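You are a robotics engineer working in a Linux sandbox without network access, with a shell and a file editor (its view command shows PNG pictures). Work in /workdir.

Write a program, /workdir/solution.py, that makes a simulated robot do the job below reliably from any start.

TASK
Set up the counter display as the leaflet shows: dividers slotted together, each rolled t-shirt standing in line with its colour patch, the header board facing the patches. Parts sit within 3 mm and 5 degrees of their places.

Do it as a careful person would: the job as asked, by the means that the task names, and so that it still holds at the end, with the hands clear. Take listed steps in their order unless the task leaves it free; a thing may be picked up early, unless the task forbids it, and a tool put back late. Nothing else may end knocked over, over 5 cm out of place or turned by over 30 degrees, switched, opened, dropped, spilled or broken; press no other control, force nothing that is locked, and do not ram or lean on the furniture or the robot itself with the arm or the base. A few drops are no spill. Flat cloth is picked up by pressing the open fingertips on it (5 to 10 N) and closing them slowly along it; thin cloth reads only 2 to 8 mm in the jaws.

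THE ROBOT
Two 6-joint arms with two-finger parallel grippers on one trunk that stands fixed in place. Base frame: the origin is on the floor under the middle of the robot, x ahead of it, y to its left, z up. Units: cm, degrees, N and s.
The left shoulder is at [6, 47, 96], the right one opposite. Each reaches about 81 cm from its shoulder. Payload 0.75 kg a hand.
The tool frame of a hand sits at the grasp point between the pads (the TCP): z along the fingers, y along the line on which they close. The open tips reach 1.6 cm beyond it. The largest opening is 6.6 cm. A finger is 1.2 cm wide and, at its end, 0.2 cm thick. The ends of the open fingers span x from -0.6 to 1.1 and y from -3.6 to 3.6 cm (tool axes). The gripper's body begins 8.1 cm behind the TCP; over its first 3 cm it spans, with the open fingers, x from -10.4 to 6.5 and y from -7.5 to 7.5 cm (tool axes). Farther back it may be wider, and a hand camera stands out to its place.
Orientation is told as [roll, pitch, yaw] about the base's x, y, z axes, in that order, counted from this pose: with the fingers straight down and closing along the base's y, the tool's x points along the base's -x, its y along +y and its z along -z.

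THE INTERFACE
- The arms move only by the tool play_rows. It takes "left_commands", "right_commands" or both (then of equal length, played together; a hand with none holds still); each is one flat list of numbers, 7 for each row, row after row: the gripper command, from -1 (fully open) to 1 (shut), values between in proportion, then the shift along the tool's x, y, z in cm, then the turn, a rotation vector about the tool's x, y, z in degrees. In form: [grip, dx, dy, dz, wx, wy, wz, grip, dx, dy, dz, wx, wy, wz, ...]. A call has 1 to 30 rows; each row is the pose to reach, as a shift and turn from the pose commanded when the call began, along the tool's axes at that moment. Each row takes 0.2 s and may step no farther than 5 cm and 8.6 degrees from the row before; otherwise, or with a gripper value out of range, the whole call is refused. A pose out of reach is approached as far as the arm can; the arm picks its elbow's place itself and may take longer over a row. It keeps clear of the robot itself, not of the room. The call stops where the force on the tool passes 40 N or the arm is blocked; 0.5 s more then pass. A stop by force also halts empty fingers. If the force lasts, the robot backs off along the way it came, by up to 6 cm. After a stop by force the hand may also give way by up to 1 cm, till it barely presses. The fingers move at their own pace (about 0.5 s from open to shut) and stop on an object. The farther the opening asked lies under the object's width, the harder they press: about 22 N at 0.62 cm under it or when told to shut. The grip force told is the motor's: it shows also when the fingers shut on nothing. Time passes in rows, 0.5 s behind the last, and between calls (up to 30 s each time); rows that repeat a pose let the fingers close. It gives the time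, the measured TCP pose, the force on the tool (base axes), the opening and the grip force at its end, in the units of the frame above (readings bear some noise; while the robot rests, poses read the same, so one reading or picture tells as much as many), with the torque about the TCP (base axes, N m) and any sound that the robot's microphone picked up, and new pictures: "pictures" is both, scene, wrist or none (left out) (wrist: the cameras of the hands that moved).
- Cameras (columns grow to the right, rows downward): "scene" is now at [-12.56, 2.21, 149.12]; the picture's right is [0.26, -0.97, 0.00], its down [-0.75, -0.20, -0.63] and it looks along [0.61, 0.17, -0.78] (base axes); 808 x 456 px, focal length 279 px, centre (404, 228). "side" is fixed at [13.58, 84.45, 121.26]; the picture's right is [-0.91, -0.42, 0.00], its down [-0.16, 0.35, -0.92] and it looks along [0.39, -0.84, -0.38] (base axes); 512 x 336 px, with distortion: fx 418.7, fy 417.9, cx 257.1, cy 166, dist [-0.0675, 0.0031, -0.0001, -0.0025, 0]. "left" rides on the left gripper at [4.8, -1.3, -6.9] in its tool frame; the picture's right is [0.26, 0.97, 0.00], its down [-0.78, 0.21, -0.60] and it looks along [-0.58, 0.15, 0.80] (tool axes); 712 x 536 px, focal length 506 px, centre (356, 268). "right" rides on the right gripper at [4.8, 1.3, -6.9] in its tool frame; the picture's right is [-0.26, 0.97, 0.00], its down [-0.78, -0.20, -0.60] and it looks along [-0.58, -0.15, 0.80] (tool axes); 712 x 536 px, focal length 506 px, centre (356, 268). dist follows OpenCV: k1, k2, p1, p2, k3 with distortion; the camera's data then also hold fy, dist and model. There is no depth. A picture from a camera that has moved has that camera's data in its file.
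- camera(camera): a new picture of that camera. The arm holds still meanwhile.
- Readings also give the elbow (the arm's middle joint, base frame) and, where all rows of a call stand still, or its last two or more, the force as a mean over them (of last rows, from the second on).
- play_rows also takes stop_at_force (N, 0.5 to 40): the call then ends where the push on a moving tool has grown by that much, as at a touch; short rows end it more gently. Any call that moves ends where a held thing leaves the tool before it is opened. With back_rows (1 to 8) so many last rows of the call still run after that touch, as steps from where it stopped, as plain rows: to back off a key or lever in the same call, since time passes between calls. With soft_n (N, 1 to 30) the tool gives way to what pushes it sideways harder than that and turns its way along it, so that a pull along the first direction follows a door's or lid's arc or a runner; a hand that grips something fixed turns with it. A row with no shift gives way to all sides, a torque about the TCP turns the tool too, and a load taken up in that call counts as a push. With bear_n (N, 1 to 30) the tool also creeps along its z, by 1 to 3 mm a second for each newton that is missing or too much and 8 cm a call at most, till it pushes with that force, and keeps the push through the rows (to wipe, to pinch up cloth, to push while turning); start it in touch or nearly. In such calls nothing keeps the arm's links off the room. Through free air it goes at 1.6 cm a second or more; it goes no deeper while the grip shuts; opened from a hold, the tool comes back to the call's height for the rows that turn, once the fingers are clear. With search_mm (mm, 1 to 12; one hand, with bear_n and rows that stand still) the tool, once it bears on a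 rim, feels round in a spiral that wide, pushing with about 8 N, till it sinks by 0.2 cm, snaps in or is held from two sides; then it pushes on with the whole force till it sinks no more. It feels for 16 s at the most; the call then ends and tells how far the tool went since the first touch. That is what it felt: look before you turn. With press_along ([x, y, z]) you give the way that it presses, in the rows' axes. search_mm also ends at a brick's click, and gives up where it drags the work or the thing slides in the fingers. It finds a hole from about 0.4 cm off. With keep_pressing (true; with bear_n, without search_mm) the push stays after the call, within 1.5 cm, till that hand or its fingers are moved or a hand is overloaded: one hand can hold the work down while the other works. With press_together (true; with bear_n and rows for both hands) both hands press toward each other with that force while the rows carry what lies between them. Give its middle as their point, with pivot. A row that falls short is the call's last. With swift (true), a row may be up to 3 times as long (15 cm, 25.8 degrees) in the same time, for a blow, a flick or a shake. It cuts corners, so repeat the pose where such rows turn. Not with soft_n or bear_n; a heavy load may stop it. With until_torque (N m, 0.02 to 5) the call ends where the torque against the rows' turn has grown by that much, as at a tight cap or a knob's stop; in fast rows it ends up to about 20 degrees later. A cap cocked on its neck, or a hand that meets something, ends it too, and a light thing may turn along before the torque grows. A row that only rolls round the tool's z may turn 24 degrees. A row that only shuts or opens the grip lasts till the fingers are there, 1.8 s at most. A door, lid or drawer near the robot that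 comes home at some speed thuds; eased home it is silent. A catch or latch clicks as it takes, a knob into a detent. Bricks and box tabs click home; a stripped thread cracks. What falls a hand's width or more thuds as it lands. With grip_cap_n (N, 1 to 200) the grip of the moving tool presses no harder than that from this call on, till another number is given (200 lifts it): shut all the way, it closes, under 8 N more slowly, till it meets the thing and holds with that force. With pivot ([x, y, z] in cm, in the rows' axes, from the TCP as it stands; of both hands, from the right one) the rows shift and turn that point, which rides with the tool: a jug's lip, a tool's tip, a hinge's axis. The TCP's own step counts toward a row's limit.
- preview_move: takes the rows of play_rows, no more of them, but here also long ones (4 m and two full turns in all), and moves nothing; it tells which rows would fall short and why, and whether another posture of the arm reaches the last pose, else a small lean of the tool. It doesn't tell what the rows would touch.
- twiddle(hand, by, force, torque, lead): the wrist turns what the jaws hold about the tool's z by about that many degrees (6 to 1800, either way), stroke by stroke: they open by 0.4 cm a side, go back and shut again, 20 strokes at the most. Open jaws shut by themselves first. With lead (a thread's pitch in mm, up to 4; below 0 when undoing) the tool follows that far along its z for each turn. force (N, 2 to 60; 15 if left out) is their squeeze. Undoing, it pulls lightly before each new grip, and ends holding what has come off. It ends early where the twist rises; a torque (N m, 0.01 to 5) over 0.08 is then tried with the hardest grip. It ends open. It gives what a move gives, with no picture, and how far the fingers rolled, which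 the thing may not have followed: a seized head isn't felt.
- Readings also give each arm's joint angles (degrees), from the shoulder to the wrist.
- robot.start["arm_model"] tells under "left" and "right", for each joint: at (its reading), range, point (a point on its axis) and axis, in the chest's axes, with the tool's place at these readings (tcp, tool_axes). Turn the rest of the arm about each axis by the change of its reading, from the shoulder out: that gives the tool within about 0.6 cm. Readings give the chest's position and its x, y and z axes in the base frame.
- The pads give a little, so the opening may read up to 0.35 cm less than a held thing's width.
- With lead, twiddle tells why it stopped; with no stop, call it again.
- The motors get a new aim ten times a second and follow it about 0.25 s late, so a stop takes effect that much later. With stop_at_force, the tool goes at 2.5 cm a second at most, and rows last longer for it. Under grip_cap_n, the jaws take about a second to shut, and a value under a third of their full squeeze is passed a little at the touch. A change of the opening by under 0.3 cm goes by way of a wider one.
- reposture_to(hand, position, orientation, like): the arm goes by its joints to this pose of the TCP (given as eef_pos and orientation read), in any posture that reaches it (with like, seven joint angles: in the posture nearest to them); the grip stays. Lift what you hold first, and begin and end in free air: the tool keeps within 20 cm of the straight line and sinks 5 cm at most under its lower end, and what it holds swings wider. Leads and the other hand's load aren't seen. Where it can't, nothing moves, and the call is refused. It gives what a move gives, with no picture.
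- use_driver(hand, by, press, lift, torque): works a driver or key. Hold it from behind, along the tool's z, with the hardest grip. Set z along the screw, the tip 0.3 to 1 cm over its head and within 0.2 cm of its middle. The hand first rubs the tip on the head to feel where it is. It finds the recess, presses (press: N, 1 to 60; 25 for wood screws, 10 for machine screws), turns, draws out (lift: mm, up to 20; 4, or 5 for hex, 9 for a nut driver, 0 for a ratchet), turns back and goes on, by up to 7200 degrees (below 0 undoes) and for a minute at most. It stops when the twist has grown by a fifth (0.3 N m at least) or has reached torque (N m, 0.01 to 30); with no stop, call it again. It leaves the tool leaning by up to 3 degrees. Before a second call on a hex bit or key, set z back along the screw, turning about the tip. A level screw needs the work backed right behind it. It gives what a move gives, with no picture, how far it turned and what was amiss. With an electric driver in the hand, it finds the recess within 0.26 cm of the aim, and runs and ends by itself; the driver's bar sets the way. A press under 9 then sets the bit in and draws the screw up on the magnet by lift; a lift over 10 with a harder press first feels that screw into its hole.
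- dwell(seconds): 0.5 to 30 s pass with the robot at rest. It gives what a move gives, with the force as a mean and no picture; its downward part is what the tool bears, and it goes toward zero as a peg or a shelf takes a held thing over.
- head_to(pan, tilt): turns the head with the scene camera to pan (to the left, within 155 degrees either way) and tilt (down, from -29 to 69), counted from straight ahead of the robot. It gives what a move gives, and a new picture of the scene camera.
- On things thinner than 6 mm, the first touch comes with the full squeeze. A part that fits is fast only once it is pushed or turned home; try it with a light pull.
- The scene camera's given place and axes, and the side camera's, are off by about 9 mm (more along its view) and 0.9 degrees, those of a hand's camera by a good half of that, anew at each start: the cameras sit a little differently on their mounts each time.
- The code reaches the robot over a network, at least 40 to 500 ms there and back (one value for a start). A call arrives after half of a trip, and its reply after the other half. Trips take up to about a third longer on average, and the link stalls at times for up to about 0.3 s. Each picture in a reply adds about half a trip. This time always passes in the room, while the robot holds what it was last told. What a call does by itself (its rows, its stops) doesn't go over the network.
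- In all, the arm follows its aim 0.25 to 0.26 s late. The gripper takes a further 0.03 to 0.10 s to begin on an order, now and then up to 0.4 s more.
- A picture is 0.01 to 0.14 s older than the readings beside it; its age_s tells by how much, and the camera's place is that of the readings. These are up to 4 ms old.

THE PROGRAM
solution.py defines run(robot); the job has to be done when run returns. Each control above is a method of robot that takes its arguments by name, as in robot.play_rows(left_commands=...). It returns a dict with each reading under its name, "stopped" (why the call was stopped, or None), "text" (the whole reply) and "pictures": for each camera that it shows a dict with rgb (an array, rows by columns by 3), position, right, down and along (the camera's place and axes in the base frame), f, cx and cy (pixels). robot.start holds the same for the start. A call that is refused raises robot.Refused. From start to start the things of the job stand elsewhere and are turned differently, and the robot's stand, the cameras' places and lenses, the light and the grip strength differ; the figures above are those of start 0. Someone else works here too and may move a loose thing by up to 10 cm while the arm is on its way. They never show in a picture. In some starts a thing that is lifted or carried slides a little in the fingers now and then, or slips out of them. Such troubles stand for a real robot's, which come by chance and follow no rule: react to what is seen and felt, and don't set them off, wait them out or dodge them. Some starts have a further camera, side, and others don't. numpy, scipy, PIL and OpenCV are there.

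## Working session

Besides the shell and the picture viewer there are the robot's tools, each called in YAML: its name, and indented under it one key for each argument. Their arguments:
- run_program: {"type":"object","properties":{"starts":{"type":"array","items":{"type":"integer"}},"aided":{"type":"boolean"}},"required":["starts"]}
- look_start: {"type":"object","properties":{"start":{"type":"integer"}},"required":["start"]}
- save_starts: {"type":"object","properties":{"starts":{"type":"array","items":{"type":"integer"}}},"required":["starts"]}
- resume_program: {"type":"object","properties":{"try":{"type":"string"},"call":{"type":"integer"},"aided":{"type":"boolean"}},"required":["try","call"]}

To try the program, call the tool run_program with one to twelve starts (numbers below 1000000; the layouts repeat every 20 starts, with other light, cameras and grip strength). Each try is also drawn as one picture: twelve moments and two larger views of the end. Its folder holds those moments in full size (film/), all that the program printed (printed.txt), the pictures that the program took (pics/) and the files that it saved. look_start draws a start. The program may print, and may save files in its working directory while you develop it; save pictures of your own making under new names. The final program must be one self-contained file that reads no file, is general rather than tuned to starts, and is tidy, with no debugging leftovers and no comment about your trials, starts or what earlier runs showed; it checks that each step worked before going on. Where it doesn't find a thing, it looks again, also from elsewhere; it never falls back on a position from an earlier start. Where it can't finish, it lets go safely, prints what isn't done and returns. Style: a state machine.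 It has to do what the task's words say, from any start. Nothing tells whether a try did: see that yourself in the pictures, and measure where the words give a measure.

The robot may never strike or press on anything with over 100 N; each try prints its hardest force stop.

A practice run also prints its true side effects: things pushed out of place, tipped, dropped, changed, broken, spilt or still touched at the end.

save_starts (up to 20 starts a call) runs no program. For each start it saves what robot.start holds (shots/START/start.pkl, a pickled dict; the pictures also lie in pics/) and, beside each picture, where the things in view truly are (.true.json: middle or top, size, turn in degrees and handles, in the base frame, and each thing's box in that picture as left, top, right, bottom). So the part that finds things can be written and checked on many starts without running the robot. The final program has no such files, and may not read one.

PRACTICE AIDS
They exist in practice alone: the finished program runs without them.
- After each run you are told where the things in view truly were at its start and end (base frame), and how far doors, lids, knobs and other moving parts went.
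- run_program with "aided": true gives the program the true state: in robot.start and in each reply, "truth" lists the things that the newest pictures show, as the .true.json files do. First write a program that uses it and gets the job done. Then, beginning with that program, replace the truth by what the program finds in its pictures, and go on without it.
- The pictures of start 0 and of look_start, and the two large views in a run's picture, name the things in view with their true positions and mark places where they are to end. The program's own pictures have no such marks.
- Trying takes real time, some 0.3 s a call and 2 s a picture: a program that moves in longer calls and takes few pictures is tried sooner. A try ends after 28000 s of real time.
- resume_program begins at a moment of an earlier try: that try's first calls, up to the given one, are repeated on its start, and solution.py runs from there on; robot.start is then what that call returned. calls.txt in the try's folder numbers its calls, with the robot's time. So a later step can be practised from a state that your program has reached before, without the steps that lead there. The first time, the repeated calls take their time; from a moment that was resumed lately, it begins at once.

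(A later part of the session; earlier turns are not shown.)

View /workdir/tmp/m.jpg

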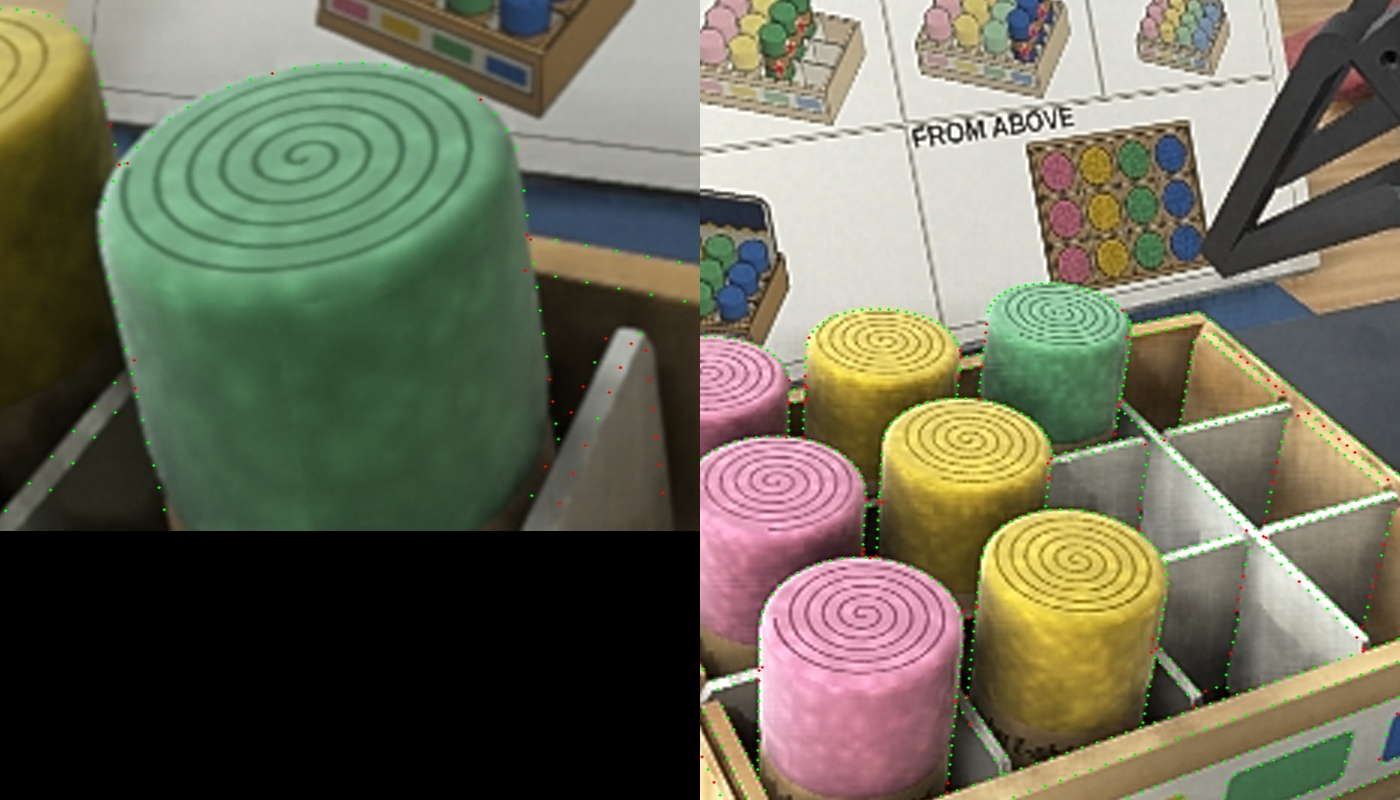

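```bash
cd /workdir; grep -E "plan left he|placed header|SETBACK header|inspected \[\[[0-9. ]*\]\]$" runs/017_start*/trace.txt | grep -v "== plan" | cut -c9-150; grep -A22 "== plan left he" runs/017_start75/trace.txt | head -50 | cut -c1-190
```

```text
_start65/trace.txt:487 placed header board [True True] [0.23 0.36] [0.13 0.04 -0.14 -0.25 0.25 -0.06]
_start65/trace.txt:497 inspected [[0.13 0.67]]
_start66/trace.txt:489 placed header board [True True] [0.23 0.38] [0.12 0.03 -0.14 -0.09 0.36 0.05]
_start66/trace.txt:499 inspected [[0.12 0.21]]
_start67/trace.txt:449 placed header board [True True] [0.18 0.32] [0.14 -0.05 -0.09 -0.30 0.11 0.05]
_start67/trace.txt:459 inspected [[0.11 0.08]]
_start68/trace.txt:457 placed header board [True True] [0.22 0.20] [0.21 0.11 -0.07 0.11 -0.14 -0.09]
_start68/trace.txt:467 inspected [[0.14 0.27]]
_start69/trace.txt:502 placed header board [True True] [0.18 0.56] [0.06 -0.14 -0.13 -0.50 0.26 0.04]
_start69/trace.txt:512 inspected [[0.11 0.25]]
_start70/trace.txt:483 placed header board [True True] [0.18 0.05] [0.17 0.01 -0.06 -0.01 -0.05 0.00]
_start70/trace.txt:493 inspected [[0.08 0.27]]
_start71/trace.txt:456 placed header board [True True] [0.28 0.49] [0.26 0.15 -0.11 0.38 -0.14 0.27]
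_start71/trace.txt:466 inspected [[0.13 0.27]]
_start72/trace.txt:487 placed header board [True True] [0.25 0.31] [0.20 0.11 -0.14 0.28 -0.02 0.12]
_start72/trace.txt:497 inspected [[0.12 0.21]]
_start73/trace.txt:460 placed header board [True True] [0.16 0.10] [0.13 0.02 -0.08 -0.10 0.00 0.02]
_start73/trace.txt:470 inspected [[0.10 0.07]]
_start74/trace.txt:507 placed header board [True True] [0.21 0.38] [0.14 -0.02 -0.11 -0.13 0.31 0.18]
_start74/trace.txt:517 inspected [[0.16 0.94]]
_start75/trace.txt:519 placed header board [True True] [0.30 0.83] [0.02 -0.09 -0.24 0.07 0.79 0.21]
_start75/trace.txt:519 SETBACK header board at (7.8, 0.0) in the tray it is 0.26 cm and 0.8 degrees off
_start75/trace.txt:544 placed header board [True True] [0.28 0.53] [0.07 -0.05 -0.23 -0.02 0.52 0.11]
_start75/trace.txt:554 inspected [[0.17 0.47]]
_start76/trace.txt:440 placed header board [True True] [0.17 0.55] [0.08 -0.06 -0.08 -0.36 0.42 0.05]
_start76/trace.txt:450 inspected [[0.09 0.19]]
498 == plan left he [64.03 33.37 75.27] -> [58.85 4.32 75.85] cost 7.54 tilt 60 grip [-0.00 4.80 14.71] yaw [-89.72 -89.62] str [58.88 56.79] q 62 38 61 91; 54 52 66 63;
499  look 499 l cam 0.03 tr:0.78/187 sh:0.54/13 he:0.95/133 [-0.04 0.02 -0.01 0.19 -0.00 0.29] 1.2s
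500   settle [-0.06 -0.14 -0.27 -0.25 0.22 0.31] [0.07 -0.28 1.22 0.27 -0.65 -0.41] [1.00 1.00 1.00 1.00 -1.00 -1.00]
503 carry -> align t=2202 w 0.22
504  look 504 r cam 0.01 tr:0.92/613 he*:0.96/158 [0.17 0.12 0.03 -0.01 -0.12 0.65] 0.8s
505  look 505 l cam 0.01 he*:0.89/27 [-0.04 -0.04 0.08 0.11 0.02 -0.27] 0.3s
506   settle [0.06 -0.12 0.55 -0.42 -0.66 -0.33] [0.02 -0.01 -0.79 0.17 0.30 -0.14] [1.00 1.00 1.00 1.00 -1.00 -1.00]
507   settle [-0.02 -0.03 -0.09 -0.11 0.14 0.06] [0.02 0.02 0.21 0.19 -0.11 -0.09] [0.62 -0.16 -1.00 1.00 1.00 -1.00]
509  look 509 r cam 0.00 tr:0.89/608 he*:0.98/102 [-0.05 -0.01 0.15 0.07 -0.27 0.02] 0.8s
509 down 4.67 [True True] lag -0.25 part [-0.01 -0.02 -0.28 0.10 -0.08 -0.36] tray [51.13 4.25 75.25] 0.31 w 0.22
511  look 511 r cam 0.00 tr:0.90/608 sh:0.54/13 he*:0.97/94 [-0.12 0.00 0.17 0.03 -0.60 0.04] 1.2s
511 down 3.17 [True True] lag -0.46 part [-0.09 -0.07 -0.55 -0.43 0.02 -0.32] tray [51.13 4.25 75.25] 0.29 w 0.22
513  look 513 r cam 0.00 tr:0.90/608 he*:0.94/88 [-0.05 -0.01 0.09 0.06 -0.18 -0.02] 0.8s
513 down 1.50 [True True] lag -0.34 part [-0.02 -0.08 -0.36 -0.07 -0.03 0.13] tray [51.12 4.26 75.25] 0.31 w 0.22
515  look 515 r cam 0.00 tr:0.92/609 he*:0.93/84 t-0:0.43/30 [-0.01 -0.04 -0.02 0.07 -0.18 -0.13] 1.3s
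515 down -0.05 [True True] lag -0.05 part [0.03 -0.03 -0.10 -0.25 0.08 -0.01] tray [51.10 4.27 75.25] 0.34 w 0.22
515 seat [0.03 -0.03 -0.00] -0.10
515 seat [0.03 -0.03 -0.00] -0.10
515 seat [0.03 -0.03 -0.00] -0.10
515 seat [0.03 -0.03 -0.00] -0.10
519  look 519 r cam 0.00 tr:0.89/609 he:0.96/113 t-0:0.57/30 [0.01 -0.04 -0.11 0.02 0.54 -0.24] 0.8s
519  look 518 l cam 0.02 he:0.96/135 [-0.02 -0.02 0.01 0.30 0.17 0.45] 0.4s
519 placed header board [True True] [0.30 0.83] [0.02 -0.09 -0.24 0.07 0.79 0.21]
--
519 == plan left he [58.82 4.26 75.61] -> [58.80 4.35 75.85] cost 6.41 tilt 60 grip [-0.00 4.80 14.71] yaw [-89.45 -89.66] str [57.03 56.74] q 55 50 66 63; 54 52 66 63;
520  look 520 l cam 0.02 he:0.95/134 [0.03 -0.07 0.05 -0.00 -0.08 -0.07] 0.3s
521   settle [0.13 -0.06 -0.13 -0.09 -0.35 -0.03] [0.01 0.38 -0.44 0.08 -0.12 -0.29] [1.00 1.00 -1.00 0.51 -1.00 1.00]
524 carry -> align t=2264 w 0.22
525  look 525 r cam 0.00 tr:0.91/614 he*:0.90/165 [0.05 0.03 -0.31 0.90 -1.07 0.28] 0.7s
526  look 526 l cam 0.00 he*:0.74/23 [0.01 0.04 0.00 -0.09 0.03 -0.22] 0.3s
527   settle [-0.06 0.02 0.74 -0.16 -0.48 -0.22] [-0.02 -0.59 -0.20 -0.12 0.35 0.14] [1.00 1.00 1.00 1.00 -1.00 -1.00]
528   settle [-0.13 -0.04 -0.09 -0.18 0.10 -0.10] [0.03 -0.18 0.62 0.36 -0.14 -0.44] [-0.57 -1.00 -1.00 -1.00 1.00 1.00]
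529   settle [0.10 0.01 0.12 -0.07 -0.12 0.11] [-0.04 0.07 -0.32 -0.03 0.00 0.15] [0.86 -1.00 1.00 1.00 -1.00 -1.00]
530   settle [0.05 -0.02 0.14 -0.14 -0.03 0.08] [-0.01 0.02 -0.22 0.07 0.02 0.14] [-0.93 1.00 -1.00 -0.85 0.08 1.00]
532  look 532 r cam 0.00 tr:0.91/609 sh:0.62/13 he*:0.92/102 [0.25 -0.04 -0.04 0.12 1.10 -0.12] 0.6s
532 down 4.67 [True True] lag 0.51 part [0.32 0.22 0.32 0.97 -0.32 0.11] tray [51.09 4.29 75.25] 0.38 w 0.22
534  look 534 r cam 0.00 tr:0.91/609 he*:0.96/95 [-0.02 -0.01 0.07 0.05 0.05 -0.00] 0.8s
534 down 3.17 [True True] lag 0.08 part [0.21 0.17 0.02 0.01 -0.34 -0.07] tray [51.08 4.30 75.25] 0.40 w 0.22
536  look 536 r cam 0.00 tr:0.91/609 sh:0.62/13 he*:0.98/88 t-0:0.60/30 [0.01 -0.01 0.04 0.06 -0.03 -0.02] 0.7s
536 down 1.50 [True True] lag 0.12 part [0.17 0.17 0.05 0.12 -0.32 -0.23] tray [51.07 4.31 75.25] 0.47 w 0.22
538  look 538 r cam 0.00 tr:0.90/609 sh:0.62/13 he*:0.99/84 t-0:0.57/30 [0.08 -0.04 -0.05 0.09 0.34 -0.14] 0.8s
538 down -0.05 [True True] lag 0.43 part [0.31 0.16 0.33 0.09 -0.52 -0.02] tray [51.05 4.31 75.25] 0.49 w 0.22
538 seat [0.31 0.16 0.00] 0.38
540  look 540 r cam 0.00 tr:0.91/609 he*:1.00/82 t-0:0.53/30 [-0.02 -0.05 -0.00 0.11 0.03 -0.16] 1.3s
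540 seat [0.27 0.19 -0.00] -0.12
540 seat [0.27 0.19 -0.00] -0.12
540 seat [0.27 0.19 -0.00] -0.12
```

```bash
cd /workdir; ls; wc -l src/*.py; cat build.sh; cat src/a_geometry.py
```

```text
__pycache__
bak
build.sh
dev
pics
runs
shots
solution.py
src
start0
tmp
  281 src/a_geometry.py
  176 src/b_arm.py
  391 src/c_vision.py
  144 src/d_motion.py
  282 src/e_plan.py
  145 src/f_scout.py
  432 src/g_job.py
  112 src/z_debug.py
 1963 total
#!/bin/bash
# build.sh [extra python line]
cd /workdir
{ cat src/[a-y]_*.py; echo; echo "STATES = [n for n in 'find_tray survey choose reach grasp carry align insert seat release finish search recover inspect put_back report'.split() if hasattr(Job, n)]"; cat src/z_debug.py; echo "$1"; } > ${OUT:-solution.py}
python -m py_compile ${OUT:-solution.py}
"""Sets up the counter display: dividers, rolled t-shirts and header board.

The parts are found by matching their edges in the pictures.  The same matches
calibrate both arms and their cameras, so that the program works in true poses.
A state machine (class Job) then moves one part at a time and checks each step.
Units are cm and, unless a name or a call says degrees, radians.
"""
from collections import Counter
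from contextlib import suppress
from functools import lru_cache, partial
from itertools import combinations, product

import cv2
import numpy as np
from scipy.linalg import block_diag
from scipy.spatial import ConvexHull
from scipy.spatial.transform import Rotation

X, Y, Z = np.eye(3)


# ---------------------------------------------------------------- poses

def pose(position=(0, 0, 0), rotation=np.eye(3)):
    T = np.eye(4)
    T[:3, :3], T[:3, 3] = rotation, position
    return T


def inv(T):
    return pose(-T[:3, :3].T @ T[:3, 3], T[:3, :3].T)


def apply(T, points):
    return np.asarray(points) @ T[:3, :3].T + T[:3, 3]


def rotate(vector):
    return cv2.Rodrigues(np.asarray(vector, float))[0]


def turn(axis, degrees):
    return pose(rotation=rotate(axis * np.radians(degrees)))


def step(d):
    """The pose for a shift d[:3] and a rotation vector d[3:]."""
    return pose(d[:3], rotate(d[3:]))


def gap(A, B):
    """Shift and rotation vector from B to A, along the outer axes."""
    turned = Rotation.from_matrix(A[:3, :3] @ B[:3, :3].T).as_rotvec()
    return np.r_[A[:3, 3] - B[:3, 3], turned]


def raised(T, height):
    return pose(height * Z) @ T


def adjoint(T):
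    """Turns a small step in the frame T into the same motion in the outer frame."""
    R = T[:3, :3]
    return np.block([[R, np.cross(T[:3, 3], R.T).T], [np.zeros((3, 3)), R]])


def spread(shift, degrees):
    """Covariance of a pose from its standard deviations."""
    return np.diag(np.r_[np.ones(3) * shift, np.ones(3) * np.radians(degrees)] ** 2)


def root(covariance):
    values, vectors = np.linalg.eigh(covariance)
    keep = values > 1e-12
    return vectors[:, keep] * np.sqrt(values[keep])


def norm(vectors):
    return np.linalg.norm(vectors, axis=-1)


def bearing(vector):
    return np.degrees(np.arctan2(vector[1], vector[0]))


def wrap(degrees):
    return (degrees + 180) % 360 - 180


# ---------------------------------------------------------------- shapes
# A part's frame lies in the middle of its foot, z up, x from its front to its back.

TRAY_X, TRAY_Y, TRAY_HEIGHT, TRAY_FLOOR = 8.675, 11.355, 6.17, 0.6
ENTRY = TRAY_HEIGHT - TRAY_FLOOR
PITCH, GRID_X, HEADER_X = 5.3, -0.2, 7.81
PATCH_Z = 2.40, 4.18
BOARD = 0.3
ROLL_RADIUS, ROLL_HEIGHT = 2.2, 9.0
OPEN, TIP = 6.6, 1.57
PADS = np.array([0.3, 0, 1.1])  # where the fingers pinch, in the tool frame


class Shape:
    """Convex solids that hide and obstruct, and straight edges that a camera can see."""

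    def __init__(self, length=0.0, height=0.0):
        self.length, self.height = length, height
        self.solids, self.corners = [], np.zeros((0, 3))
        self.skin = np.zeros((0, 3))
        self.edges = np.zeros((0, 4, 3))

    def solid(self, corners):
        corners = np.array(corners, float)
        planes = np.unique(ConvexHull(corners).equations.round(5), axis=0)
        touches = np.abs(corners @ planes[:, :3].T + planes[:, 3]) < 1e-3
        ridges = [np.linspace(corners[i], corners[j], int(norm(corners[i] - corners[j]) / 0.5) + 2)
                  for i, j in combinations(range(len(corners)), 2) if (touches[i] & touches[j]).sum() > 1]
        self.solids.append(planes)
        self.corners = np.vstack([self.corners, corners])
        self.skin = np.vstack([self.skin, *ridges])

    def box(self, xs, ys, zs):
        self.solid(list(product(xs, ys, zs)))

    def edge(self, a, b, *faces):
        """An edge from a to b that shows where one of its faces (their normals) does."""
        a, b = np.array(a, float), np.array(b, float)
        count = int(norm(b - a) / 0.4 + 0.3)
        along = (b - a) / norm(b - a)
        samples = [[a + (b - a) * (i + 0.5) / count, along, faces[0], faces[-1]] for i in range(count)]
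        self.edges = np.concatenate([self.edges, np.reshape(samples, (-1, 4, 3))])

    def outline(self, eye):
        """Points and directions of the edges that face an eye."""
        sight = eye - self.edges[:, 0]
        facing = np.einsum('nfi,ni->nf', self.edges[:, 2:], sight).max(1) > 0.03 * norm(sight)
        return self.edges[facing, 0], self.edges[facing, 1]

    def hides(self, eye, points, margin=-0.01):
        hidden = np.zeros(len(points), bool)
        for planes in self.solids:
            room = margin - planes[:, 3] - planes[:, :3] @ eye
            rate = (points - eye) @ planes[:, :3].T
            reach = room / np.where(rate == 0, 1e-9, rate)
            enter, leave = np.where(rate < 0, reach, 0).max(1), np.where(rate >= 0, reach, 1).min(1)
            hidden |= enter < np.minimum(leave, 1)
        return hidden

    def distance(self, points):
        return np.min([(points @ planes[:, :3].T + planes[:, 3]).max(1) for planes in self.solids], axis=0)


class Roll(Shape):
    """A rolled t-shirt: a cylinder with rounded rims, seen by its silhouette."""
    RIM = 0.3

    def __init__(self):
        super().__init__(2 * ROLL_RADIUS, ROLL_HEIGHT)
        angles = np.arange(48) * np.pi / 24
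        self.ring = np.c_[np.cos(angles), np.sin(angles), 0 * angles]
        self.solid([u * (ROLL_RADIUS - 0.08) + z * Z for u in self.ring[::3] for z in (0.12, ROLL_HEIGHT - 0.12)])
        self.skin = np.vstack([self.skin, np.outer(np.arange(1, ROLL_HEIGHT), Z)])

    def outline(self, eye):
        points, directions = [], []
        if norm(eye[:2]) > ROLL_RADIUS:
            heights = np.arange(0.6, ROLL_HEIGHT - 0.5, 0.3)
            for side in (-1, 1):
                angle = np.arctan2(eye[1], eye[0]) + side * np.arccos(ROLL_RADIUS / norm(eye[:2]))
                points.append(ROLL_RADIUS * np.array([np.cos(angle), np.sin(angle), 0]) + np.outer(heights, Z))
                directions.append(np.tile(Z, (len(heights), 1)))
        for z, outward in ((self.RIM, -Z), (ROLL_HEIGHT - self.RIM, Z)):
            core = self.ring * (ROLL_RADIUS - self.RIM) + z * Z
            across, along = ((eye - core) * self.ring).sum(1), (eye - core) @ outward
            normal = np.abs(along)[:, None] * self.ring + np.outer(np.abs(across), outward)
            grazed = across * along < 0
            points.append((core + self.RIM * normal / norm(normal)[:, None])[grazed])
            directions.append(np.cross(Z, self.ring)[grazed])
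        return np.vstack(points), np.vstack(directions)

    def distance(self, points):
        return np.maximum(norm(points[:, :2]) - ROLL_RADIUS, np.abs(points[:, 2] - ROLL_HEIGHT / 2) - ROLL_HEIGHT / 2)


def board_shape(length, height, notches=(), notches_up=False, top_corner=0.23):
    shape, half = Shape(length, height), length / 2
    near, far = (top_corner, 0.38) if notches_up else (0.38, top_corner)
    rim = [(-half, near), (near - half, 0)]
    for y in notches:
        rim += [(y - 0.51, 0), (y - 0.19, 0.32), (y - 0.19, 2.87), (y + 0.19, 2.87), (y + 0.19, 0.32), (y + 0.51, 0)]
    rim += [(half - near, 0), (half, near), (half, height - far), (half - far, height),
            (far - half, height), (-half, height - far)]
    rim = np.array([(0, y, height - z if notches_up else z) for y, z in rim], float)[::-1 if notches_up else 1]
    for a, b in zip(rim, np.roll(rim, -1, axis=0)):
        for face in (X, -X):
            shape.edge(a + face * BOARD / 2, b + face * BOARD / 2, face, np.cross(b - a, X) / norm(b - a))
    shape.box((-BOARD / 2, BOARD / 2), (-half, half), (0, height))
    shape.skin = np.vstack([shape.skin, np.outer(np.arange(1 - half, half), Y) + height / 2 * Z])
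    return shape


def tray_shape():
    shape = Shape(2 * TRAY_Y, TRAY_HEIGHT)
    top, inner_x, inner_y, pad_y = TRAY_HEIGHT, 8.0, 10.87, 10.45
    shape.box((-TRAY_X, TRAY_X), (-TRAY_Y, TRAY_Y), (0, TRAY_FLOOR))
    grooves = [GRID_X - PITCH / 2, GRID_X + PITCH / 2]
    pads = np.reshape([-inner_x] + [x + d for x in grooves for d in (-0.185, 0.185)] + [HEADER_X - 0.185], (3, 2))
    for s in (-1, 1):
        shape.box((s * inner_x, s * TRAY_X), (-TRAY_Y, TRAY_Y), (0, top))
        shape.box((-TRAY_X, TRAY_X), (s * pad_y, s * TRAY_Y), (0, top))
        for z, face in ((0, []), (top, [Z])):
            shape.edge((s * TRAY_X, -TRAY_Y, z), (s * TRAY_X, TRAY_Y, z), s * X, *face)
            shape.edge((-TRAY_X, s * TRAY_Y, z), (TRAY_X, s * TRAY_Y, z), s * Y, *face)
        shape.edge((s * inner_x, -pad_y, top), (s * inner_x, pad_y, top), -s * X, Z)
        shape.edge((s * inner_x, -pad_y, TRAY_FLOOR), (s * inner_x, pad_y, TRAY_FLOOR), -s * X)
        for k in (-1, 1):
            shape.edge((k * TRAY_X, s * TRAY_Y, 0), (k * TRAY_X, s * TRAY_Y, top), k * X, s * Y)
        for a, b in pads:
            shape.edge((a + 0.3, s * pad_y, top), (b - 0.3, s * pad_y, top), Z, -s * Y)
            shape.edge((a + 0.3, s * inner_y, top), (b - 0.3, s * inner_y, top), Z)
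        for x in pads.ravel()[1:]:
            shape.edge((x, s * pad_y, TRAY_FLOOR), (x, s * pad_y, top - 0.3), -s * Y)
    prints = [(-10.63, 10.63, 1.78, 4.81)] + [(y - 2, y + 2, *PATCH_Z) for y in COLUMNS]
    for y0, y1, z0, z1 in prints:
        frame = [(-TRAY_X - 0.01, y, z) for y, z in ((y0, z0), (y1, z0), (y1, z1), (y0, z1), (y0, z0))]
        for a, b in zip(frame, frame[1:]):
            shape.edge(a, b, -X)
    return shape


@lru_cache(maxsize=None)
def finger_shape(width):
    """Both fingers, in the tool frame."""
    shape = Shape()
    for s in (-1, 1):
        def at(xs, ys, zs):
            return [(x, s * (y + width / 2), z) for x, y, z in product(xs, ys, zs)]
        waist = at((-1.77, 1.76), (0.45, 2.19), [-3])
        shape.solid(waist + at((-0.15, 0.82), (0, 0.2), [TIP]))
        shape.solid(waist + at((-2.7, 2.9), (0.45, 2.5), (-5.5, -8.1)))
    return shape


def finger_edges():
    """The edges of the open fingers that their own camera sees."""
    shape = Shape()
    for s in (-1, 1):
        def at(x, y, z):
            return x, s * (y + OPEN / 2), z
        shape.edge(at(0.70, 0, TIP), at(-0.07, 0, TIP), -s * Y)
        shape.edge(at(-0.146, -0.006, 1.557), at(-1.772, 0.446, -3), -s * Y)
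        shape.edge(at(0.831, 0.191, 1.583), at(1.5, 1.633, -1.728), X)
    return shape


def wrist_shape(side):
    """The gripper's body, its cameras and the wrist, in the tool frame."""
    shape = Shape()
    shape.box((-1.8, 1.6), (-7.5, 7.5), (-9.9, -7.3))
    shape.box((-3.2, 3.2), (-3.0, 3.0), (-22.0, -9.9))
    shape.box((-10.6, -2.6), (-2.4, 2.4), (-14.0, -9.5))
    shape.box((2.6, 7.0), (-side * 2.9, side * 0.3), (-10.5, -6.3))
    return shape


def forearm_shape():
    """From the elbow to the wrist, against its x axis."""
    shape = Shape()
    shape.box((-33, 3), (-4, 4), (-4, 4))
    return shape


COLUMNS = PITCH * np.array([1.5, 0.5, -0.5, -1.5])
SHAPES = {
    'tray': tray_shape(),
    'long divider': board_shape(21.58, 5.6, (-PITCH, 0, PITCH), notches_up=True),
    'short divider': board_shape(15.5, 5.6, (-PITCH / 2, PITCH / 2)),
    'header board': board_shape(21.58, 16.5, top_corner=0.67),
    't-shirt': Roll(),
    'fingers': finger_edges(),
}
```

```bash
cd /workdir; cat src/b_arm.py
```

```text
# ---------------------------------------------------------------- what is uncertain

class Frame:
    """An uncertain pose; corrections are small steps along its own axes."""

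    def __init__(self, T=np.eye(4)):
        self.T = T

    def correct(self, d):
        self.T = self.T @ step(d)


class Offsets:
    """By how much an arm's joints truly stand off their readings."""

    def __init__(self):
        self.angles = np.zeros(6)

    def correct(self, d):
        self.angles = self.angles + d


class Belief:
    """One covariance over all uncertain items, six numbers each."""

    def __init__(self):
        self.items, self.P = [], np.zeros((0, 0))

    def reset(self, item, covariance):
        if item not in self.items:
            item.columns = slice(len(self.P), len(self.P) + 6)
            self.items.append(item)
            self.P = np.pad(self.P, (0, 6))
        self.P[item.columns] = self.P[:, item.columns] = 0
        self.widen(item, covariance)

    def widen(self, item, covariance):
        self.P[item.columns, item.columns] += covariance

    def correct(self, d):
        for item in self.items:
            item.correct(d[item.columns])

    def snapshot(self):
        return self.P.copy(), [dict(vars(item)) for item in self.items]

    def restore(self, snapshot):
        self.P = snapshot[0].copy()
        for item, values in zip(self.items, snapshot[1]):
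            vars(item).update(values)

    def motion(self, item, effect):
        """Spreads an item's 6 x 6 effect over the columns of all items."""
        full = np.zeros((6, len(self.P)))
        full[:, item.columns] = effect
        return full


# ---------------------------------------------------------------- arms

JOINTS = [0, 1, 3, 4, 5, 6]
FINGERS_DOWN = np.diag([-1.0, 1.0, -1.0])
WRIST = np.array([0, 0, -20.0])
REACH = 60.4  # from the shoulder to the wrist
# For each joint: the range in which it is used, and the narrower one that is preferred.
USED = np.radians([(-165, 165), (-90, 69), (20, 160), (-85, 85), (22, 120), (-170, 170)])
LIKED = np.radians([(-150, 150), (-70, 65), (52, 140), (-55, 55), (42, 105), (-150, 150)])


def leaning(yaw, tilt, roll=0):
    """A tool rotation whose fingers lean by tilt towards the bearing yaw (degrees)."""
    return turn(Z, yaw) @ turn(Y, -tilt) @ turn(X, roll) @ pose(rotation=FINGERS_DOWN)


def jacobian(tool, axes, points):
    return np.vstack([np.cross(axes, tool[:3, 3] - points).T, axes.T])


def camera_pose(picture):
    axes = np.c_[picture['right'], picture['down'], picture['along']]
    return pose(picture['position'], Rotation.from_matrix(axes).as_matrix())


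class Arm:
    """Kinematics and calibration of one arm.  q are the joint angles as they are read."""

    def __init__(self, name, start):
        model, chest = start['arm_model'][name], np.array(start['chest position'])
        self.name, self.side = name, 1 if name == 'left' else -1
        self.zero = np.radians(model['at'])[JOINTS]
        self.limits = np.radians(model['range'])[JOINTS]
        self.axes = np.array(model['axis'])[JOINTS]
        self.axes /= norm(self.axes)[:, None]
        self.points = np.array(model['point'])[JOINTS] + chest
        self.flange = pose(model['tcp'] + chest, Rotation.from_matrix(np.transpose(model['tool_axes'])).as_matrix())
        self.shoulder = self.points[1]
        self.body, self.forearm = wrist_shape(self.side), forearm_shape()
        self.base, self.offsets, self.jitter = Frame(pose(self.shoulder)), Offsets(), Frame()
        self.mount = Frame(inv(self.told_pose(start)) @ camera_pose(start['pictures'][name]))
        self.read(start)

    def doubt(self, belief, shift):
        belief.reset(self.base, spread(shift, [0.6, 0.6, 2]))
        belief.reset(self.offsets, np.diag(np.radians([1.5, 1, 1, 3, 3, 3]) ** 2))
        belief.reset(self.mount, spread([0.5, 0.5, 1.1], 0.5))
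        belief.reset(self.jitter, spread(0, 0))

    def told_pose(self, reply):
        rotation = Rotation.from_euler('xyz', reply[self.name + '_orientation'], degrees=True).as_matrix()
        return pose(reply[self.name + '_eef_pos'], rotation @ FINGERS_DOWN)

    def read(self, reply):
        """Takes the joint angles that agree best with both the rounded angles and the told pose."""
        q = np.radians(reply[self.name + '_joint angles'])[JOINTS]
        at, axes, points = self.chain(q)
        weights = np.repeat([0.04, 1.0], 3)
        J = weights[:, None] * jacobian(at, axes, points)
        self.q = q + np.linalg.solve(J.T @ J + np.eye(6), J.T @ (weights * gap(self.told_pose(reply), at)))
        self.width = reply[self.name + '_width']

    def chain(self, q):
        """The tool pose of the flawless arm, and its joints' axes and points."""
        T, axes, points = np.eye(4), np.zeros((6, 3)), np.zeros((6, 3))
        for j in range(6):
            axes[j], points[j] = T[:3, :3] @ self.axes[j], apply(T, self.points[j])
            R = rotate(axes[j] * (q[j] - self.zero[j]))
            T = pose(points[j] - R @ points[j], R) @ T
        return T @ self.flange, axes, points

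    def solve(self, T, q):
        """Joint angles near q that bring the flawless arm to T."""
        for _ in range(40):
            at, axes, points = self.chain(q)
            miss = gap(T, at)
            if np.abs(miss).max() < 1e-4:
                break
            change = np.linalg.lstsq(jacobian(at, axes, points), miss, rcond=1e-6)[0]
            q = np.clip(q + change / max(1, np.abs(change).max() / 0.3), *self.limits.T)
        return q

    def stand(self):
        return self.base.T @ pose(-self.shoulder)

    def tool(self, q=None):
        """Where the tool truly is at the readings q."""
        q = self.q if q is None else q
        return self.stand() @ self.chain(q + self.offsets.angles)[0] @ self.jitter.T

    def angles(self, T, q):
        """The readings near q at which the tool truly is at T."""
        return self.solve(inv(self.stand()) @ T, q + self.offsets.angles) - self.offsets.angles

    def hull(self, T):
        """The open fingers, the hand and the forearm, each with its pose, when the tool is at T."""
        _, axes, points = self.chain(self.angles(T, self.zero) + self.offsets.angles)
        elbow = self.stand() @ pose(points[2], np.c_[axes[3], axes[2], np.cross(axes[3], axes[2])])
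        return [(finger_shape(OPEN), T), (self.body, T), (self.forearm, elbow)]

    def stretch(self, T):
        """How far the wrist is from the shoulder with the tool at T."""
        return norm(apply(T, WRIST) - self.base.T[:3, 3])

    def strain(self, T):
        """A cost that grows as the joints leave their preferred ranges for T; infinite if they can't go there."""
        q = self.angles(T, self.zero)
        excess = ((q[:, None] - LIKED) / (USED - LIKED)).max(1).clip(0)
        return 4 * excess @ excess if excess.max() < 1 and norm(gap(T, self.tool(q))) < 0.01 else np.inf

    def motion(self, belief, q):
        """How the true tool moves with each correction of the belief."""
        _, axes, points = self.chain(q + self.offsets.angles)
        joints = adjoint(self.stand()) @ np.vstack([np.cross(points, axes).T, axes.T])
        return (belief.motion(self.base, adjoint(self.base.T)) + belief.motion(self.offsets, joints)
                + belief.motion(self.jitter, adjoint(self.tool(q))))
```

```bash
cd /workdir; cat src/c_vision.py
```

```text
# ---------------------------------------------------------------- pictures

class View:
    """A picture, with the state of the arms when it was taken."""
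    BINS = 12

    def __init__(self, picture, arm, arms):
        self.arm, self.told = arm, camera_pose(picture)
        self.q = {a: a.q for a in arms}
        self.widths = {a: round(max(a.width, 0), 1) for a in arms}
        self.rgb, self.f = np.ascontiguousarray(picture['rgb']), picture['f']
        self.centre = np.array([picture['cx'], picture['cy']]) - 0.5
        self.size = np.array(self.rgb.shape[1::-1])
        self.maps = None

    def smooth(self, blur=0.7):
        return cv2.GaussianBlur(self.rgb.astype(np.float32), (0, 0), blur)

    def camera(self):
        return self.arm.tool(self.q[self.arm]) @ self.arm.mount.T if self.arm else self.told

    def pixels(self, local):
        return local[..., :2] / np.maximum(local[..., 2:], 0.1) * self.f + self.centre

    def inside(self, pixels):
        return ((pixels > 4) & (pixels < self.size - 5)).all(-1)

    def on_plane(self, pixels, height):
        """Where the rays of these pixels meet a level plane; far away if they don't."""
        camera = self.camera()
        rays = np.c_[(pixels - self.centre) / self.f, np.ones(len(pixels))] @ camera[:3, :3].T
        return camera[:3, 3] + rays * ((height - camera[2, 3]) / np.minimum(rays[:, 2:], -1e-3))

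    def slopes(self, T, points, directions):
        """Pixels and normals of edges of a thing at T, and how its motion shifts them across."""
        camera = self.camera()
        M = inv(camera) @ T
        local = apply(M, points)
        pixels = self.pixels(local)
        along = self.pixels(apply(M, points + 0.01 * directions)) - pixels
        normals = along[:, ::-1] * [-1, 1] / (norm(along)[:, None] + 1e-12)
        depth = local[:, 2]
        pull = np.c_[normals, -(normals * local[:, :2]).sum(1) / depth] * (self.f / depth)[:, None] @ camera[:3, :3].T
        return pixels, normals, np.c_[pull, np.cross(apply(T, points), pull)]

    def bins(self, normals):
        return np.round(np.arctan2(normals[..., 1], normals[..., 0]) * self.BINS / np.pi).astype(int) % self.BINS

    def edge_distance(self, pixels, normals):
        """Pixels to the nearest edge of the picture that runs the same way."""
        if self.maps is None:
            soft = self.smooth(0.86)
            dx, dy = cv2.Sobel(soft, cv2.CV_32F, 1, 0), cv2.Sobel(soft, cv2.CV_32F, 0, 1)
            best = (dx * dx + dy * dy).argmax(2)[..., None]
            dx, dy = (np.take_along_axis(d, best, 2)[..., 0].astype(np.int16) for d in (dx, dy))
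            edges = cv2.Canny(dx, dy, 20, 40, L2gradient=True) > 0
            angles = np.arctan2(dy, dx) * self.BINS / np.pi
            self.maps = np.zeros((self.BINS, *edges.shape), np.uint8)
            for b in range(self.BINS):
                alike = edges & (np.abs((angles - b + self.BINS / 2) % self.BINS - self.BINS / 2) < 1.1)
                self.maps[b] = np.minimum(10 * cv2.distanceTransform((~alike).astype(np.uint8), cv2.DIST_L2, 3) + 0.5, 255)
        at = np.clip(np.round(pixels), 0, self.size - 1).astype(int)
        return self.maps[self.bins(normals), at[..., 1], at[..., 0]] * np.float32(0.1)

    def crossings(self, pixels, normals, radius):
        """Offsets and strengths of the five clearest edges along each normal."""
        offsets = np.arange(-radius - 2, radius + 3.0)
        lines = pixels[:, None] + offsets[:, None] * normals[:, None]
        profile, smooth = 0, self.smooth()
        for aside in range(-2, 3):
            at = (lines + aside * (normals[:, ::-1] * [1, -1])[:, None]).astype(np.float32)
            profile += cv2.remap(smooth, at, None, cv2.INTER_CUBIC, borderMode=cv2.BORDER_REPLICATE) / 5
        slope = norm(profile[:, 2:] - profile[:, :-2]) / 2
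        a, b, c = slope[:, :-2], slope[:, 1:-1], slope[:, 2:]
        peaks = np.where((b > a) & (b >= c), b, 0)
        places = offsets[2:-2] + np.clip(0.5 * (a - c) / np.minimum(a - 2 * b + c, -1e-6), -0.5, 0.5)
        order = np.argsort(-peaks, axis=1)[:, :5]
        peaks = np.take_along_axis(peaks, order, 1)
        return np.take_along_axis(places, order, 1), peaks ** 2 / (peaks ** 2 + 36)

    def segments(self):
        """The picture's straight lines, as pairs of pixels."""
        large = cv2.resize(self.rgb.max(2), None, fx=2, fy=2, interpolation=cv2.INTER_CUBIC)
        lines = cv2.createLineSegmentDetector().detect(large)[0]
        return np.zeros((0, 2, 2)) if lines is None else lines.reshape(-1, 2, 2) / 2 - 0.25

    def tints(self, points):
        """Colours at these points, as two log ratios that don't depend on brightness."""
        at = np.round(self.pixels(apply(inv(self.camera()), points))).astype(int)
        red, green, blue = np.log(self.smooth()[at[:, 1], at[:, 0]] + 4).T
        return np.c_[red - (green + blue) / 2, (green - blue) * 0.87]


def match_edges(A, offsets, strengths, z, blurs):
    """Finds the correction z (unit prior) whose edge shifts A z best meet the crossings.

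    Returns z and its information matrix."""
    start = z
    for blur in blurs:
        miss = offsets - (A @ (z - start))[:, None]
        odds = strengths * np.exp(-0.5 * (miss / blur) ** 2)
        odds *= 0.25 / blur ** 2 / (odds.sum(1, keepdims=True) + 0.15)
        information = A.T @ (odds.sum(1)[:, None] * A) + np.eye(len(z))
        z = z + np.linalg.solve(information, A.T @ (odds * miss).sum(1) - z)
    return z, information


# ---------------------------------------------------------------- the things on the counter

ENOUGH = 0.55  # the share of its edges that have to be found for a thing to count as seen
JITTER = spread(0.05, 0.07)  # what the calibration of an arm leaves unexplained at each pose


class Thing(Frame):
    """The tray or a part.  T is its pose in the tool that holds it, in the tray it is in, or in the room."""

    def __init__(self, kind, T, holder=None):
        super().__init__(T)
        self.kind, self.shape = kind, SHAPES[kind]
        self.holder, self.tray, self.column = holder, None, None

    def pose(self, view=None):
        if self.holder:
            return self.holder.tool(view.q[self.holder] if view else None) @ self.T
        return self.tray.T @ self.T if self.tray else self.T

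    def put(self, T, holder=None, tray=None):
        self.holder, self.tray = holder, tray
        self.T = np.eye(4)
        self.T = inv(self.pose()) @ T


class World:
    """Keeps the things and the arms' calibration in step with the pictures."""

    def __init__(self, arms):
        self.arms, self.things, self.belief = arms, [], Belief()
        self.fingers = {arm: Thing('fingers', np.eye(4), arm) for arm in arms}
        self.random = np.random.default_rng(0)
        for arm in arms:
            arm.doubt(self.belief, 1.0)
            self.belief.reset(self.fingers[arm], spread(0, 0))

    def add(self, thing, covariance):
        if thing not in self.things:
            self.things.append(thing)
        self.belief.reset(thing, covariance)

    def shown(self, view, points, skip=None):
        """Which of these points the view shows; skip is a thing that hides nothing."""
        camera = view.camera()
        eye, local = camera[:3, 3], apply(inv(camera), points)
        shown = (local[:, 2] > 1) & view.inside(view.pixels(local))
        blockers = [(thing.shape, thing.pose(view), -0.01) for thing in self.things if thing is not skip]
        for arm in self.arms:
            tool = arm.tool(view.q[arm])
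            if skip is not self.fingers[arm]:
                blockers.append((finger_shape(view.widths[arm]), tool, 0.08))
            if arm is not view.arm:
                blockers.append((arm.body, tool, 0.2))
        sight = (points - eye) / norm(points - eye)[:, None]
        for shape, T, margin in blockers:
            corners = apply(T, shape.corners) - eye
            middle = corners.mean(0)
            near = shown & (norm(np.cross(sight, middle)) < norm(corners - middle).max() + 0.5)
            if near.any():
                back = inv(T)
                shown[near] = ~shape.hides(apply(back, eye), apply(back, points[near]), margin)
        return shown

    def outline(self, view, thing):
        """A thing's pose, and in its own frame the edge points and directions that the view shows."""
        T = thing.pose(view)
        eye = apply(inv(T), view.camera()[:3, 3])
        points, directions = thing.shape.outline(eye)
        keep = ~thing.shape.hides(eye, points)
        points, directions = points[keep], directions[keep]
        keep = self.shown(view, apply(T, points), thing)
        return T, points[keep], directions[keep]

    def in_view(self, view):
        return [thing for thing in self.things if len(self.outline(view, thing)[1]) >= 12]

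    def support(self, views, thing):
        """The share of a thing's edge points that lie on edges of the pictures, and their number."""
        misses = np.concatenate([view.edge_distance(*view.slopes(*self.outline(view, thing))[:2]) for view in views])
        return (misses < 1.5).sum() / max(len(misses), 1), len(misses)

    def rater(self, views, thing):
        """A function that rates small steps of a thing, and how its edges feel these steps."""
        seen, feel = [], np.zeros((6, 6))
        for view in views:
            T, points, directions = self.outline(view, thing)
            stride = len(points) // 130 + 1
            points, directions = points[::stride], directions[::stride]
            if len(points):
                _, normals, slopes = view.slopes(T, points, directions)
                seen.append((view, inv(view.camera()) @ T, points, normals, stride))
                J = slopes @ adjoint(T)
                feel += J.T @ J / len(J)

        def rate(steps, blur):
            turns, score = Rotation.from_rotvec(steps[:, 3:]).as_matrix(), np.zeros(len(steps))
            for view, M, points, normals, stride in seen:
                local = points @ (M[:3, :3] @ turns).transpose(0, 2, 1) + apply(M, steps[:, :3])[:, None]
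                pixels = view.pixels(local)
                nearness = np.exp(-0.5 * (view.edge_distance(pixels, normals) / blur) ** 2)
                score += stride * ((nearness - 0.4) * view.inside(pixels)).sum(1)
            return score
        return rate, feel / max(len(seen), 1)

    def search(self, views, thing, covariance):
        """The step of a thing, within this covariance, that suits the views best, and its score."""
        rate, feel = self.rater(views, thing)
        L = root(covariance)
        feel, unit = L.T @ feel @ L, np.eye(L.shape[1])
        draws = int(np.clip(40 * np.sqrt(np.linalg.det(feel / 25 + unit)), 300, 60000))
        z = self.random.normal(size=(draws, len(unit)))
        z[0] = 0
        for blur in (6, 5, 4, 3, 2, 1.4, 1):
            score = np.concatenate([rate(part @ L.T, blur) for part in np.array_split(z, len(z) // 1000 + 1)])
            score -= 0.5 * (z * z).sum(1)
            best = z[np.argsort(-score)[:int(np.sqrt(len(z)) / 4)]]
            near = root(np.linalg.inv(feel / (0.6 * blur) ** 2 + unit))
            z = np.repeat(best, 70, axis=0)
            z = np.vstack([best, z + self.random.normal(size=z.shape) @ near.T])
        return L @ best[0], score.max()

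    def settle(self, views, thing, covariance):
        """Moves a guessed thing to where it suits the views best, and returns its score."""
        found, score = self.search(views, thing, covariance)
        thing.correct(found)
        return score

    def drift(self, view, thing):
        """How a thing moves against the view's camera with each correction of the belief."""
        belief, arm = self.belief, view.arm
        motion = -arm.motion(belief, view.q[arm]) - belief.motion(arm.mount, adjoint(view.camera()))
        if thing.holder:
            motion += thing.holder.motion(belief, view.q[thing.holder])
        if thing.tray:
            motion += belief.motion(thing.tray, adjoint(thing.tray.T))
        return motion + belief.motion(thing, adjoint(thing.pose(view)))

    def lock_on(self, views, thing):
        """The correction that puts a thing where it matches the views best, if it may be pixels away."""
        drift = adjoint(inv(thing.pose(views[0]))) @ self.drift(views[0], thing)
        covariance = drift @ self.belief.P @ drift.T
        if np.trace(self.rater(views, thing)[1] @ covariance) < 2.5 ** 2:
            return np.zeros(len(self.belief.P))
        found, _ = self.search(views, thing, 1.7 * covariance)
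        return self.belief.P @ drift.T @ np.linalg.pinv(covariance, 1e-9) @ found

    def edge_rows(self, view, things):
        """Pixels, normals and dependence on the belief of these things' edge points."""
        rows = []
        for thing in things:
            pixels, normals, slopes = view.slopes(*self.outline(view, thing))
            rows.append((pixels, normals, slopes @ self.drift(view, thing)))
        return [np.concatenate(a) for a in zip(*rows)]

    def fit(self, view, things, first=()):
        belief = self.belief
        L = root(belief.P)
        z = np.zeros(L.shape[1])
        for thing in [t for t in first if t in things]:
            change = self.lock_on([view], thing)
            belief.correct(change)
            z += np.linalg.lstsq(L, change, rcond=None)[0]
        for radius, blurs in ((6, (2, 1.5, 1.2, 1)), (3, (1, 0.7, 0.7)), (3, (0.7, 0.7))):
            pixels, normals, J = self.edge_rows(view, things) if things else [[]] * 3
            if len(pixels) == 0:
                return
            better, information = match_edges(J @ L, *view.crossings(pixels, normals, radius), z, blurs)
            belief.correct(L @ (better - z))
            z = better
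        belief.P = L @ np.linalg.solve(information, L.T)

    def absorb(self, view, first=(), enough=ENOUGH):
        """Corrects the belief by a view, locking on to the things in first beforehand.

        Returns the support of each thing in view; one with too little has corrected nothing."""
        belief = self.belief
        for arm in self.arms:
            belief.reset(arm.jitter, JITTER)
        belief.widen(view.arm.offsets, np.eye(6) * np.radians(0.01) ** 2)
        things, seen = self.in_view(view), {}
        while things:
            before = belief.snapshot()
            self.fit(view, things, first)
            seen.update({thing: self.support([view], thing) for thing in things})
            if all(seen[thing][0] >= enough for thing in things):
                break
            belief.restore(before)
            things = [thing for thing in things if seen[thing][0] >= enough]
        for arm in self.arms:
            arm.jitter.T = np.eye(4)
        return seen

    def refine(self, views):
        """Fits the belief to all these views, taken with open fingers, at once; each has a jitter of its own."""
        belief = self.belief
        for arm in self.arms:
            belief.reset(arm.jitter, spread(0, 0))
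        L = root(belief.P)
        z = np.zeros(L.shape[1])
        for _ in range(3):
            shared, own, crossings = [], [], []
            for view in views:
                things = self.in_view(view) + [self.fingers[view.arm]]
                pixels, normals, J = (a[::2] for a in self.edge_rows(view, things))
                shared.append(J @ L)
                own.append(J[:, view.arm.jitter.columns] @ root(JITTER))
                crossings.append(view.crossings(pixels, normals, 6))
            A = np.hstack([np.vstack(shared), block_diag(*own)])
            better, information = match_edges(A, *map(np.vstack, zip(*crossings)), np.pad(z, (0, 6 * len(views))),
                                              (2, 1.5, 1.2, 1, 0.7, 0.7))
            belief.correct(L @ (better[:len(z)] - z))
            z = better[:len(z)]
        belief.P = L @ np.linalg.inv(information)[:len(z), :len(z)] @ L.T

    def best_of(self, attempts, views, thing):
        """Makes each attempt from the same belief, and keeps the one that suits a thing best."""
        start, results = self.belief.snapshot(), []
        for attempt in attempts:
            self.belief.restore(start)
            attempt()
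            results.append((self.support(views, thing)[0], self.belief.snapshot()))
        support, best = max(results, key=lambda result: result[0])
        self.belief.restore(best)
        trace('best of', thing.kind, [r[0] for r in results])
        return support

    def calibrate(self, views, tray):
        """Places a hand's camera by the fingers, then its arm by the tray.  Returns the lesser support."""
        fingers = self.fingers[views[0].arm]

        def by_fingers():
            self.belief.correct(self.lock_on(views, fingers))
            for view in views[:3]:
                self.fit(view, [fingers])

        def by_tray(first):
            for view in views[first:] + views[:first]:
                self.absorb(view, [tray], enough=0.65)
        return min(self.best_of([by_fingers] * 2, views, fingers),
                   self.best_of([partial(by_tray, first) for first in range(4)], views, tray))

    def straight_guesses(self, views, kind, floor, attitudes, allowed):
        """Boards or trays, with their foot at an allowed point, whose top runs along a line of a picture; best first.

        attitudes are the poses that the thing may have below such a line, if that runs along y over the origin."""
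        shape, guesses = SHAPES[kind], []
        for view in views:
            segments = view.segments().reshape(-1, 2)
            for attitude in attitudes:
                for a, b in view.on_plane(segments, floor + apply(attitude, shape.height * Z)[2]).reshape(-1, 2, 3):
                    spare = shape.length - norm(b - a)
                    if -2 < spare < shape.length - 4:
                        T = pose([*(a + b)[:2] / 2, floor]) @ turn(Z, wrap(2 * (bearing(b - a) - 90)) / 2) @ attitude
                        slides = np.outer(np.linspace(-1, 1, 61) * (spare / 2 + 1), np.eye(6)[1])
                        guesses += [self.guess([view], Thing(kind, T), slides)] if allowed(T[:3, 3]) else []
        return ranked(guesses)

    def round_guesses(self, views, poses):
        """Rolls within 2 cm of these poses where the views show something like one, best first."""
        shifts = np.array([(x, y, 0) for x, y in product(np.arange(-2, 2.1, 0.25), repeat=2)])
        return ranked([self.guess(views, Thing('t-shirt', T), np.c_[shifts @ T[:3, :3], 0 * shifts]) for T in poses])

    def guess(self, views, thing, steps):
        scores = self.rater(views, thing)[0](steps, 2)
        thing.correct(steps[scores.argmax()])
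        return scores.max(), thing


def shows(seen, thing):
    """Whether what World.absorb has returned confirms a thing."""
    return seen.get(thing, (0, 0))[0] >= ENOUGH


def ranked(scored):
    return [thing for score, thing in sorted(scored, key=lambda entry: -entry[0]) if score > 0]


COUNTER_X, COUNTER_Y = (26, 78), (-56, 56)


def on_counter(point):
    return COUNTER_X[0] < point[0] < COUNTER_X[1] and COUNTER_Y[0] < point[1] < COUNTER_Y[1]
```

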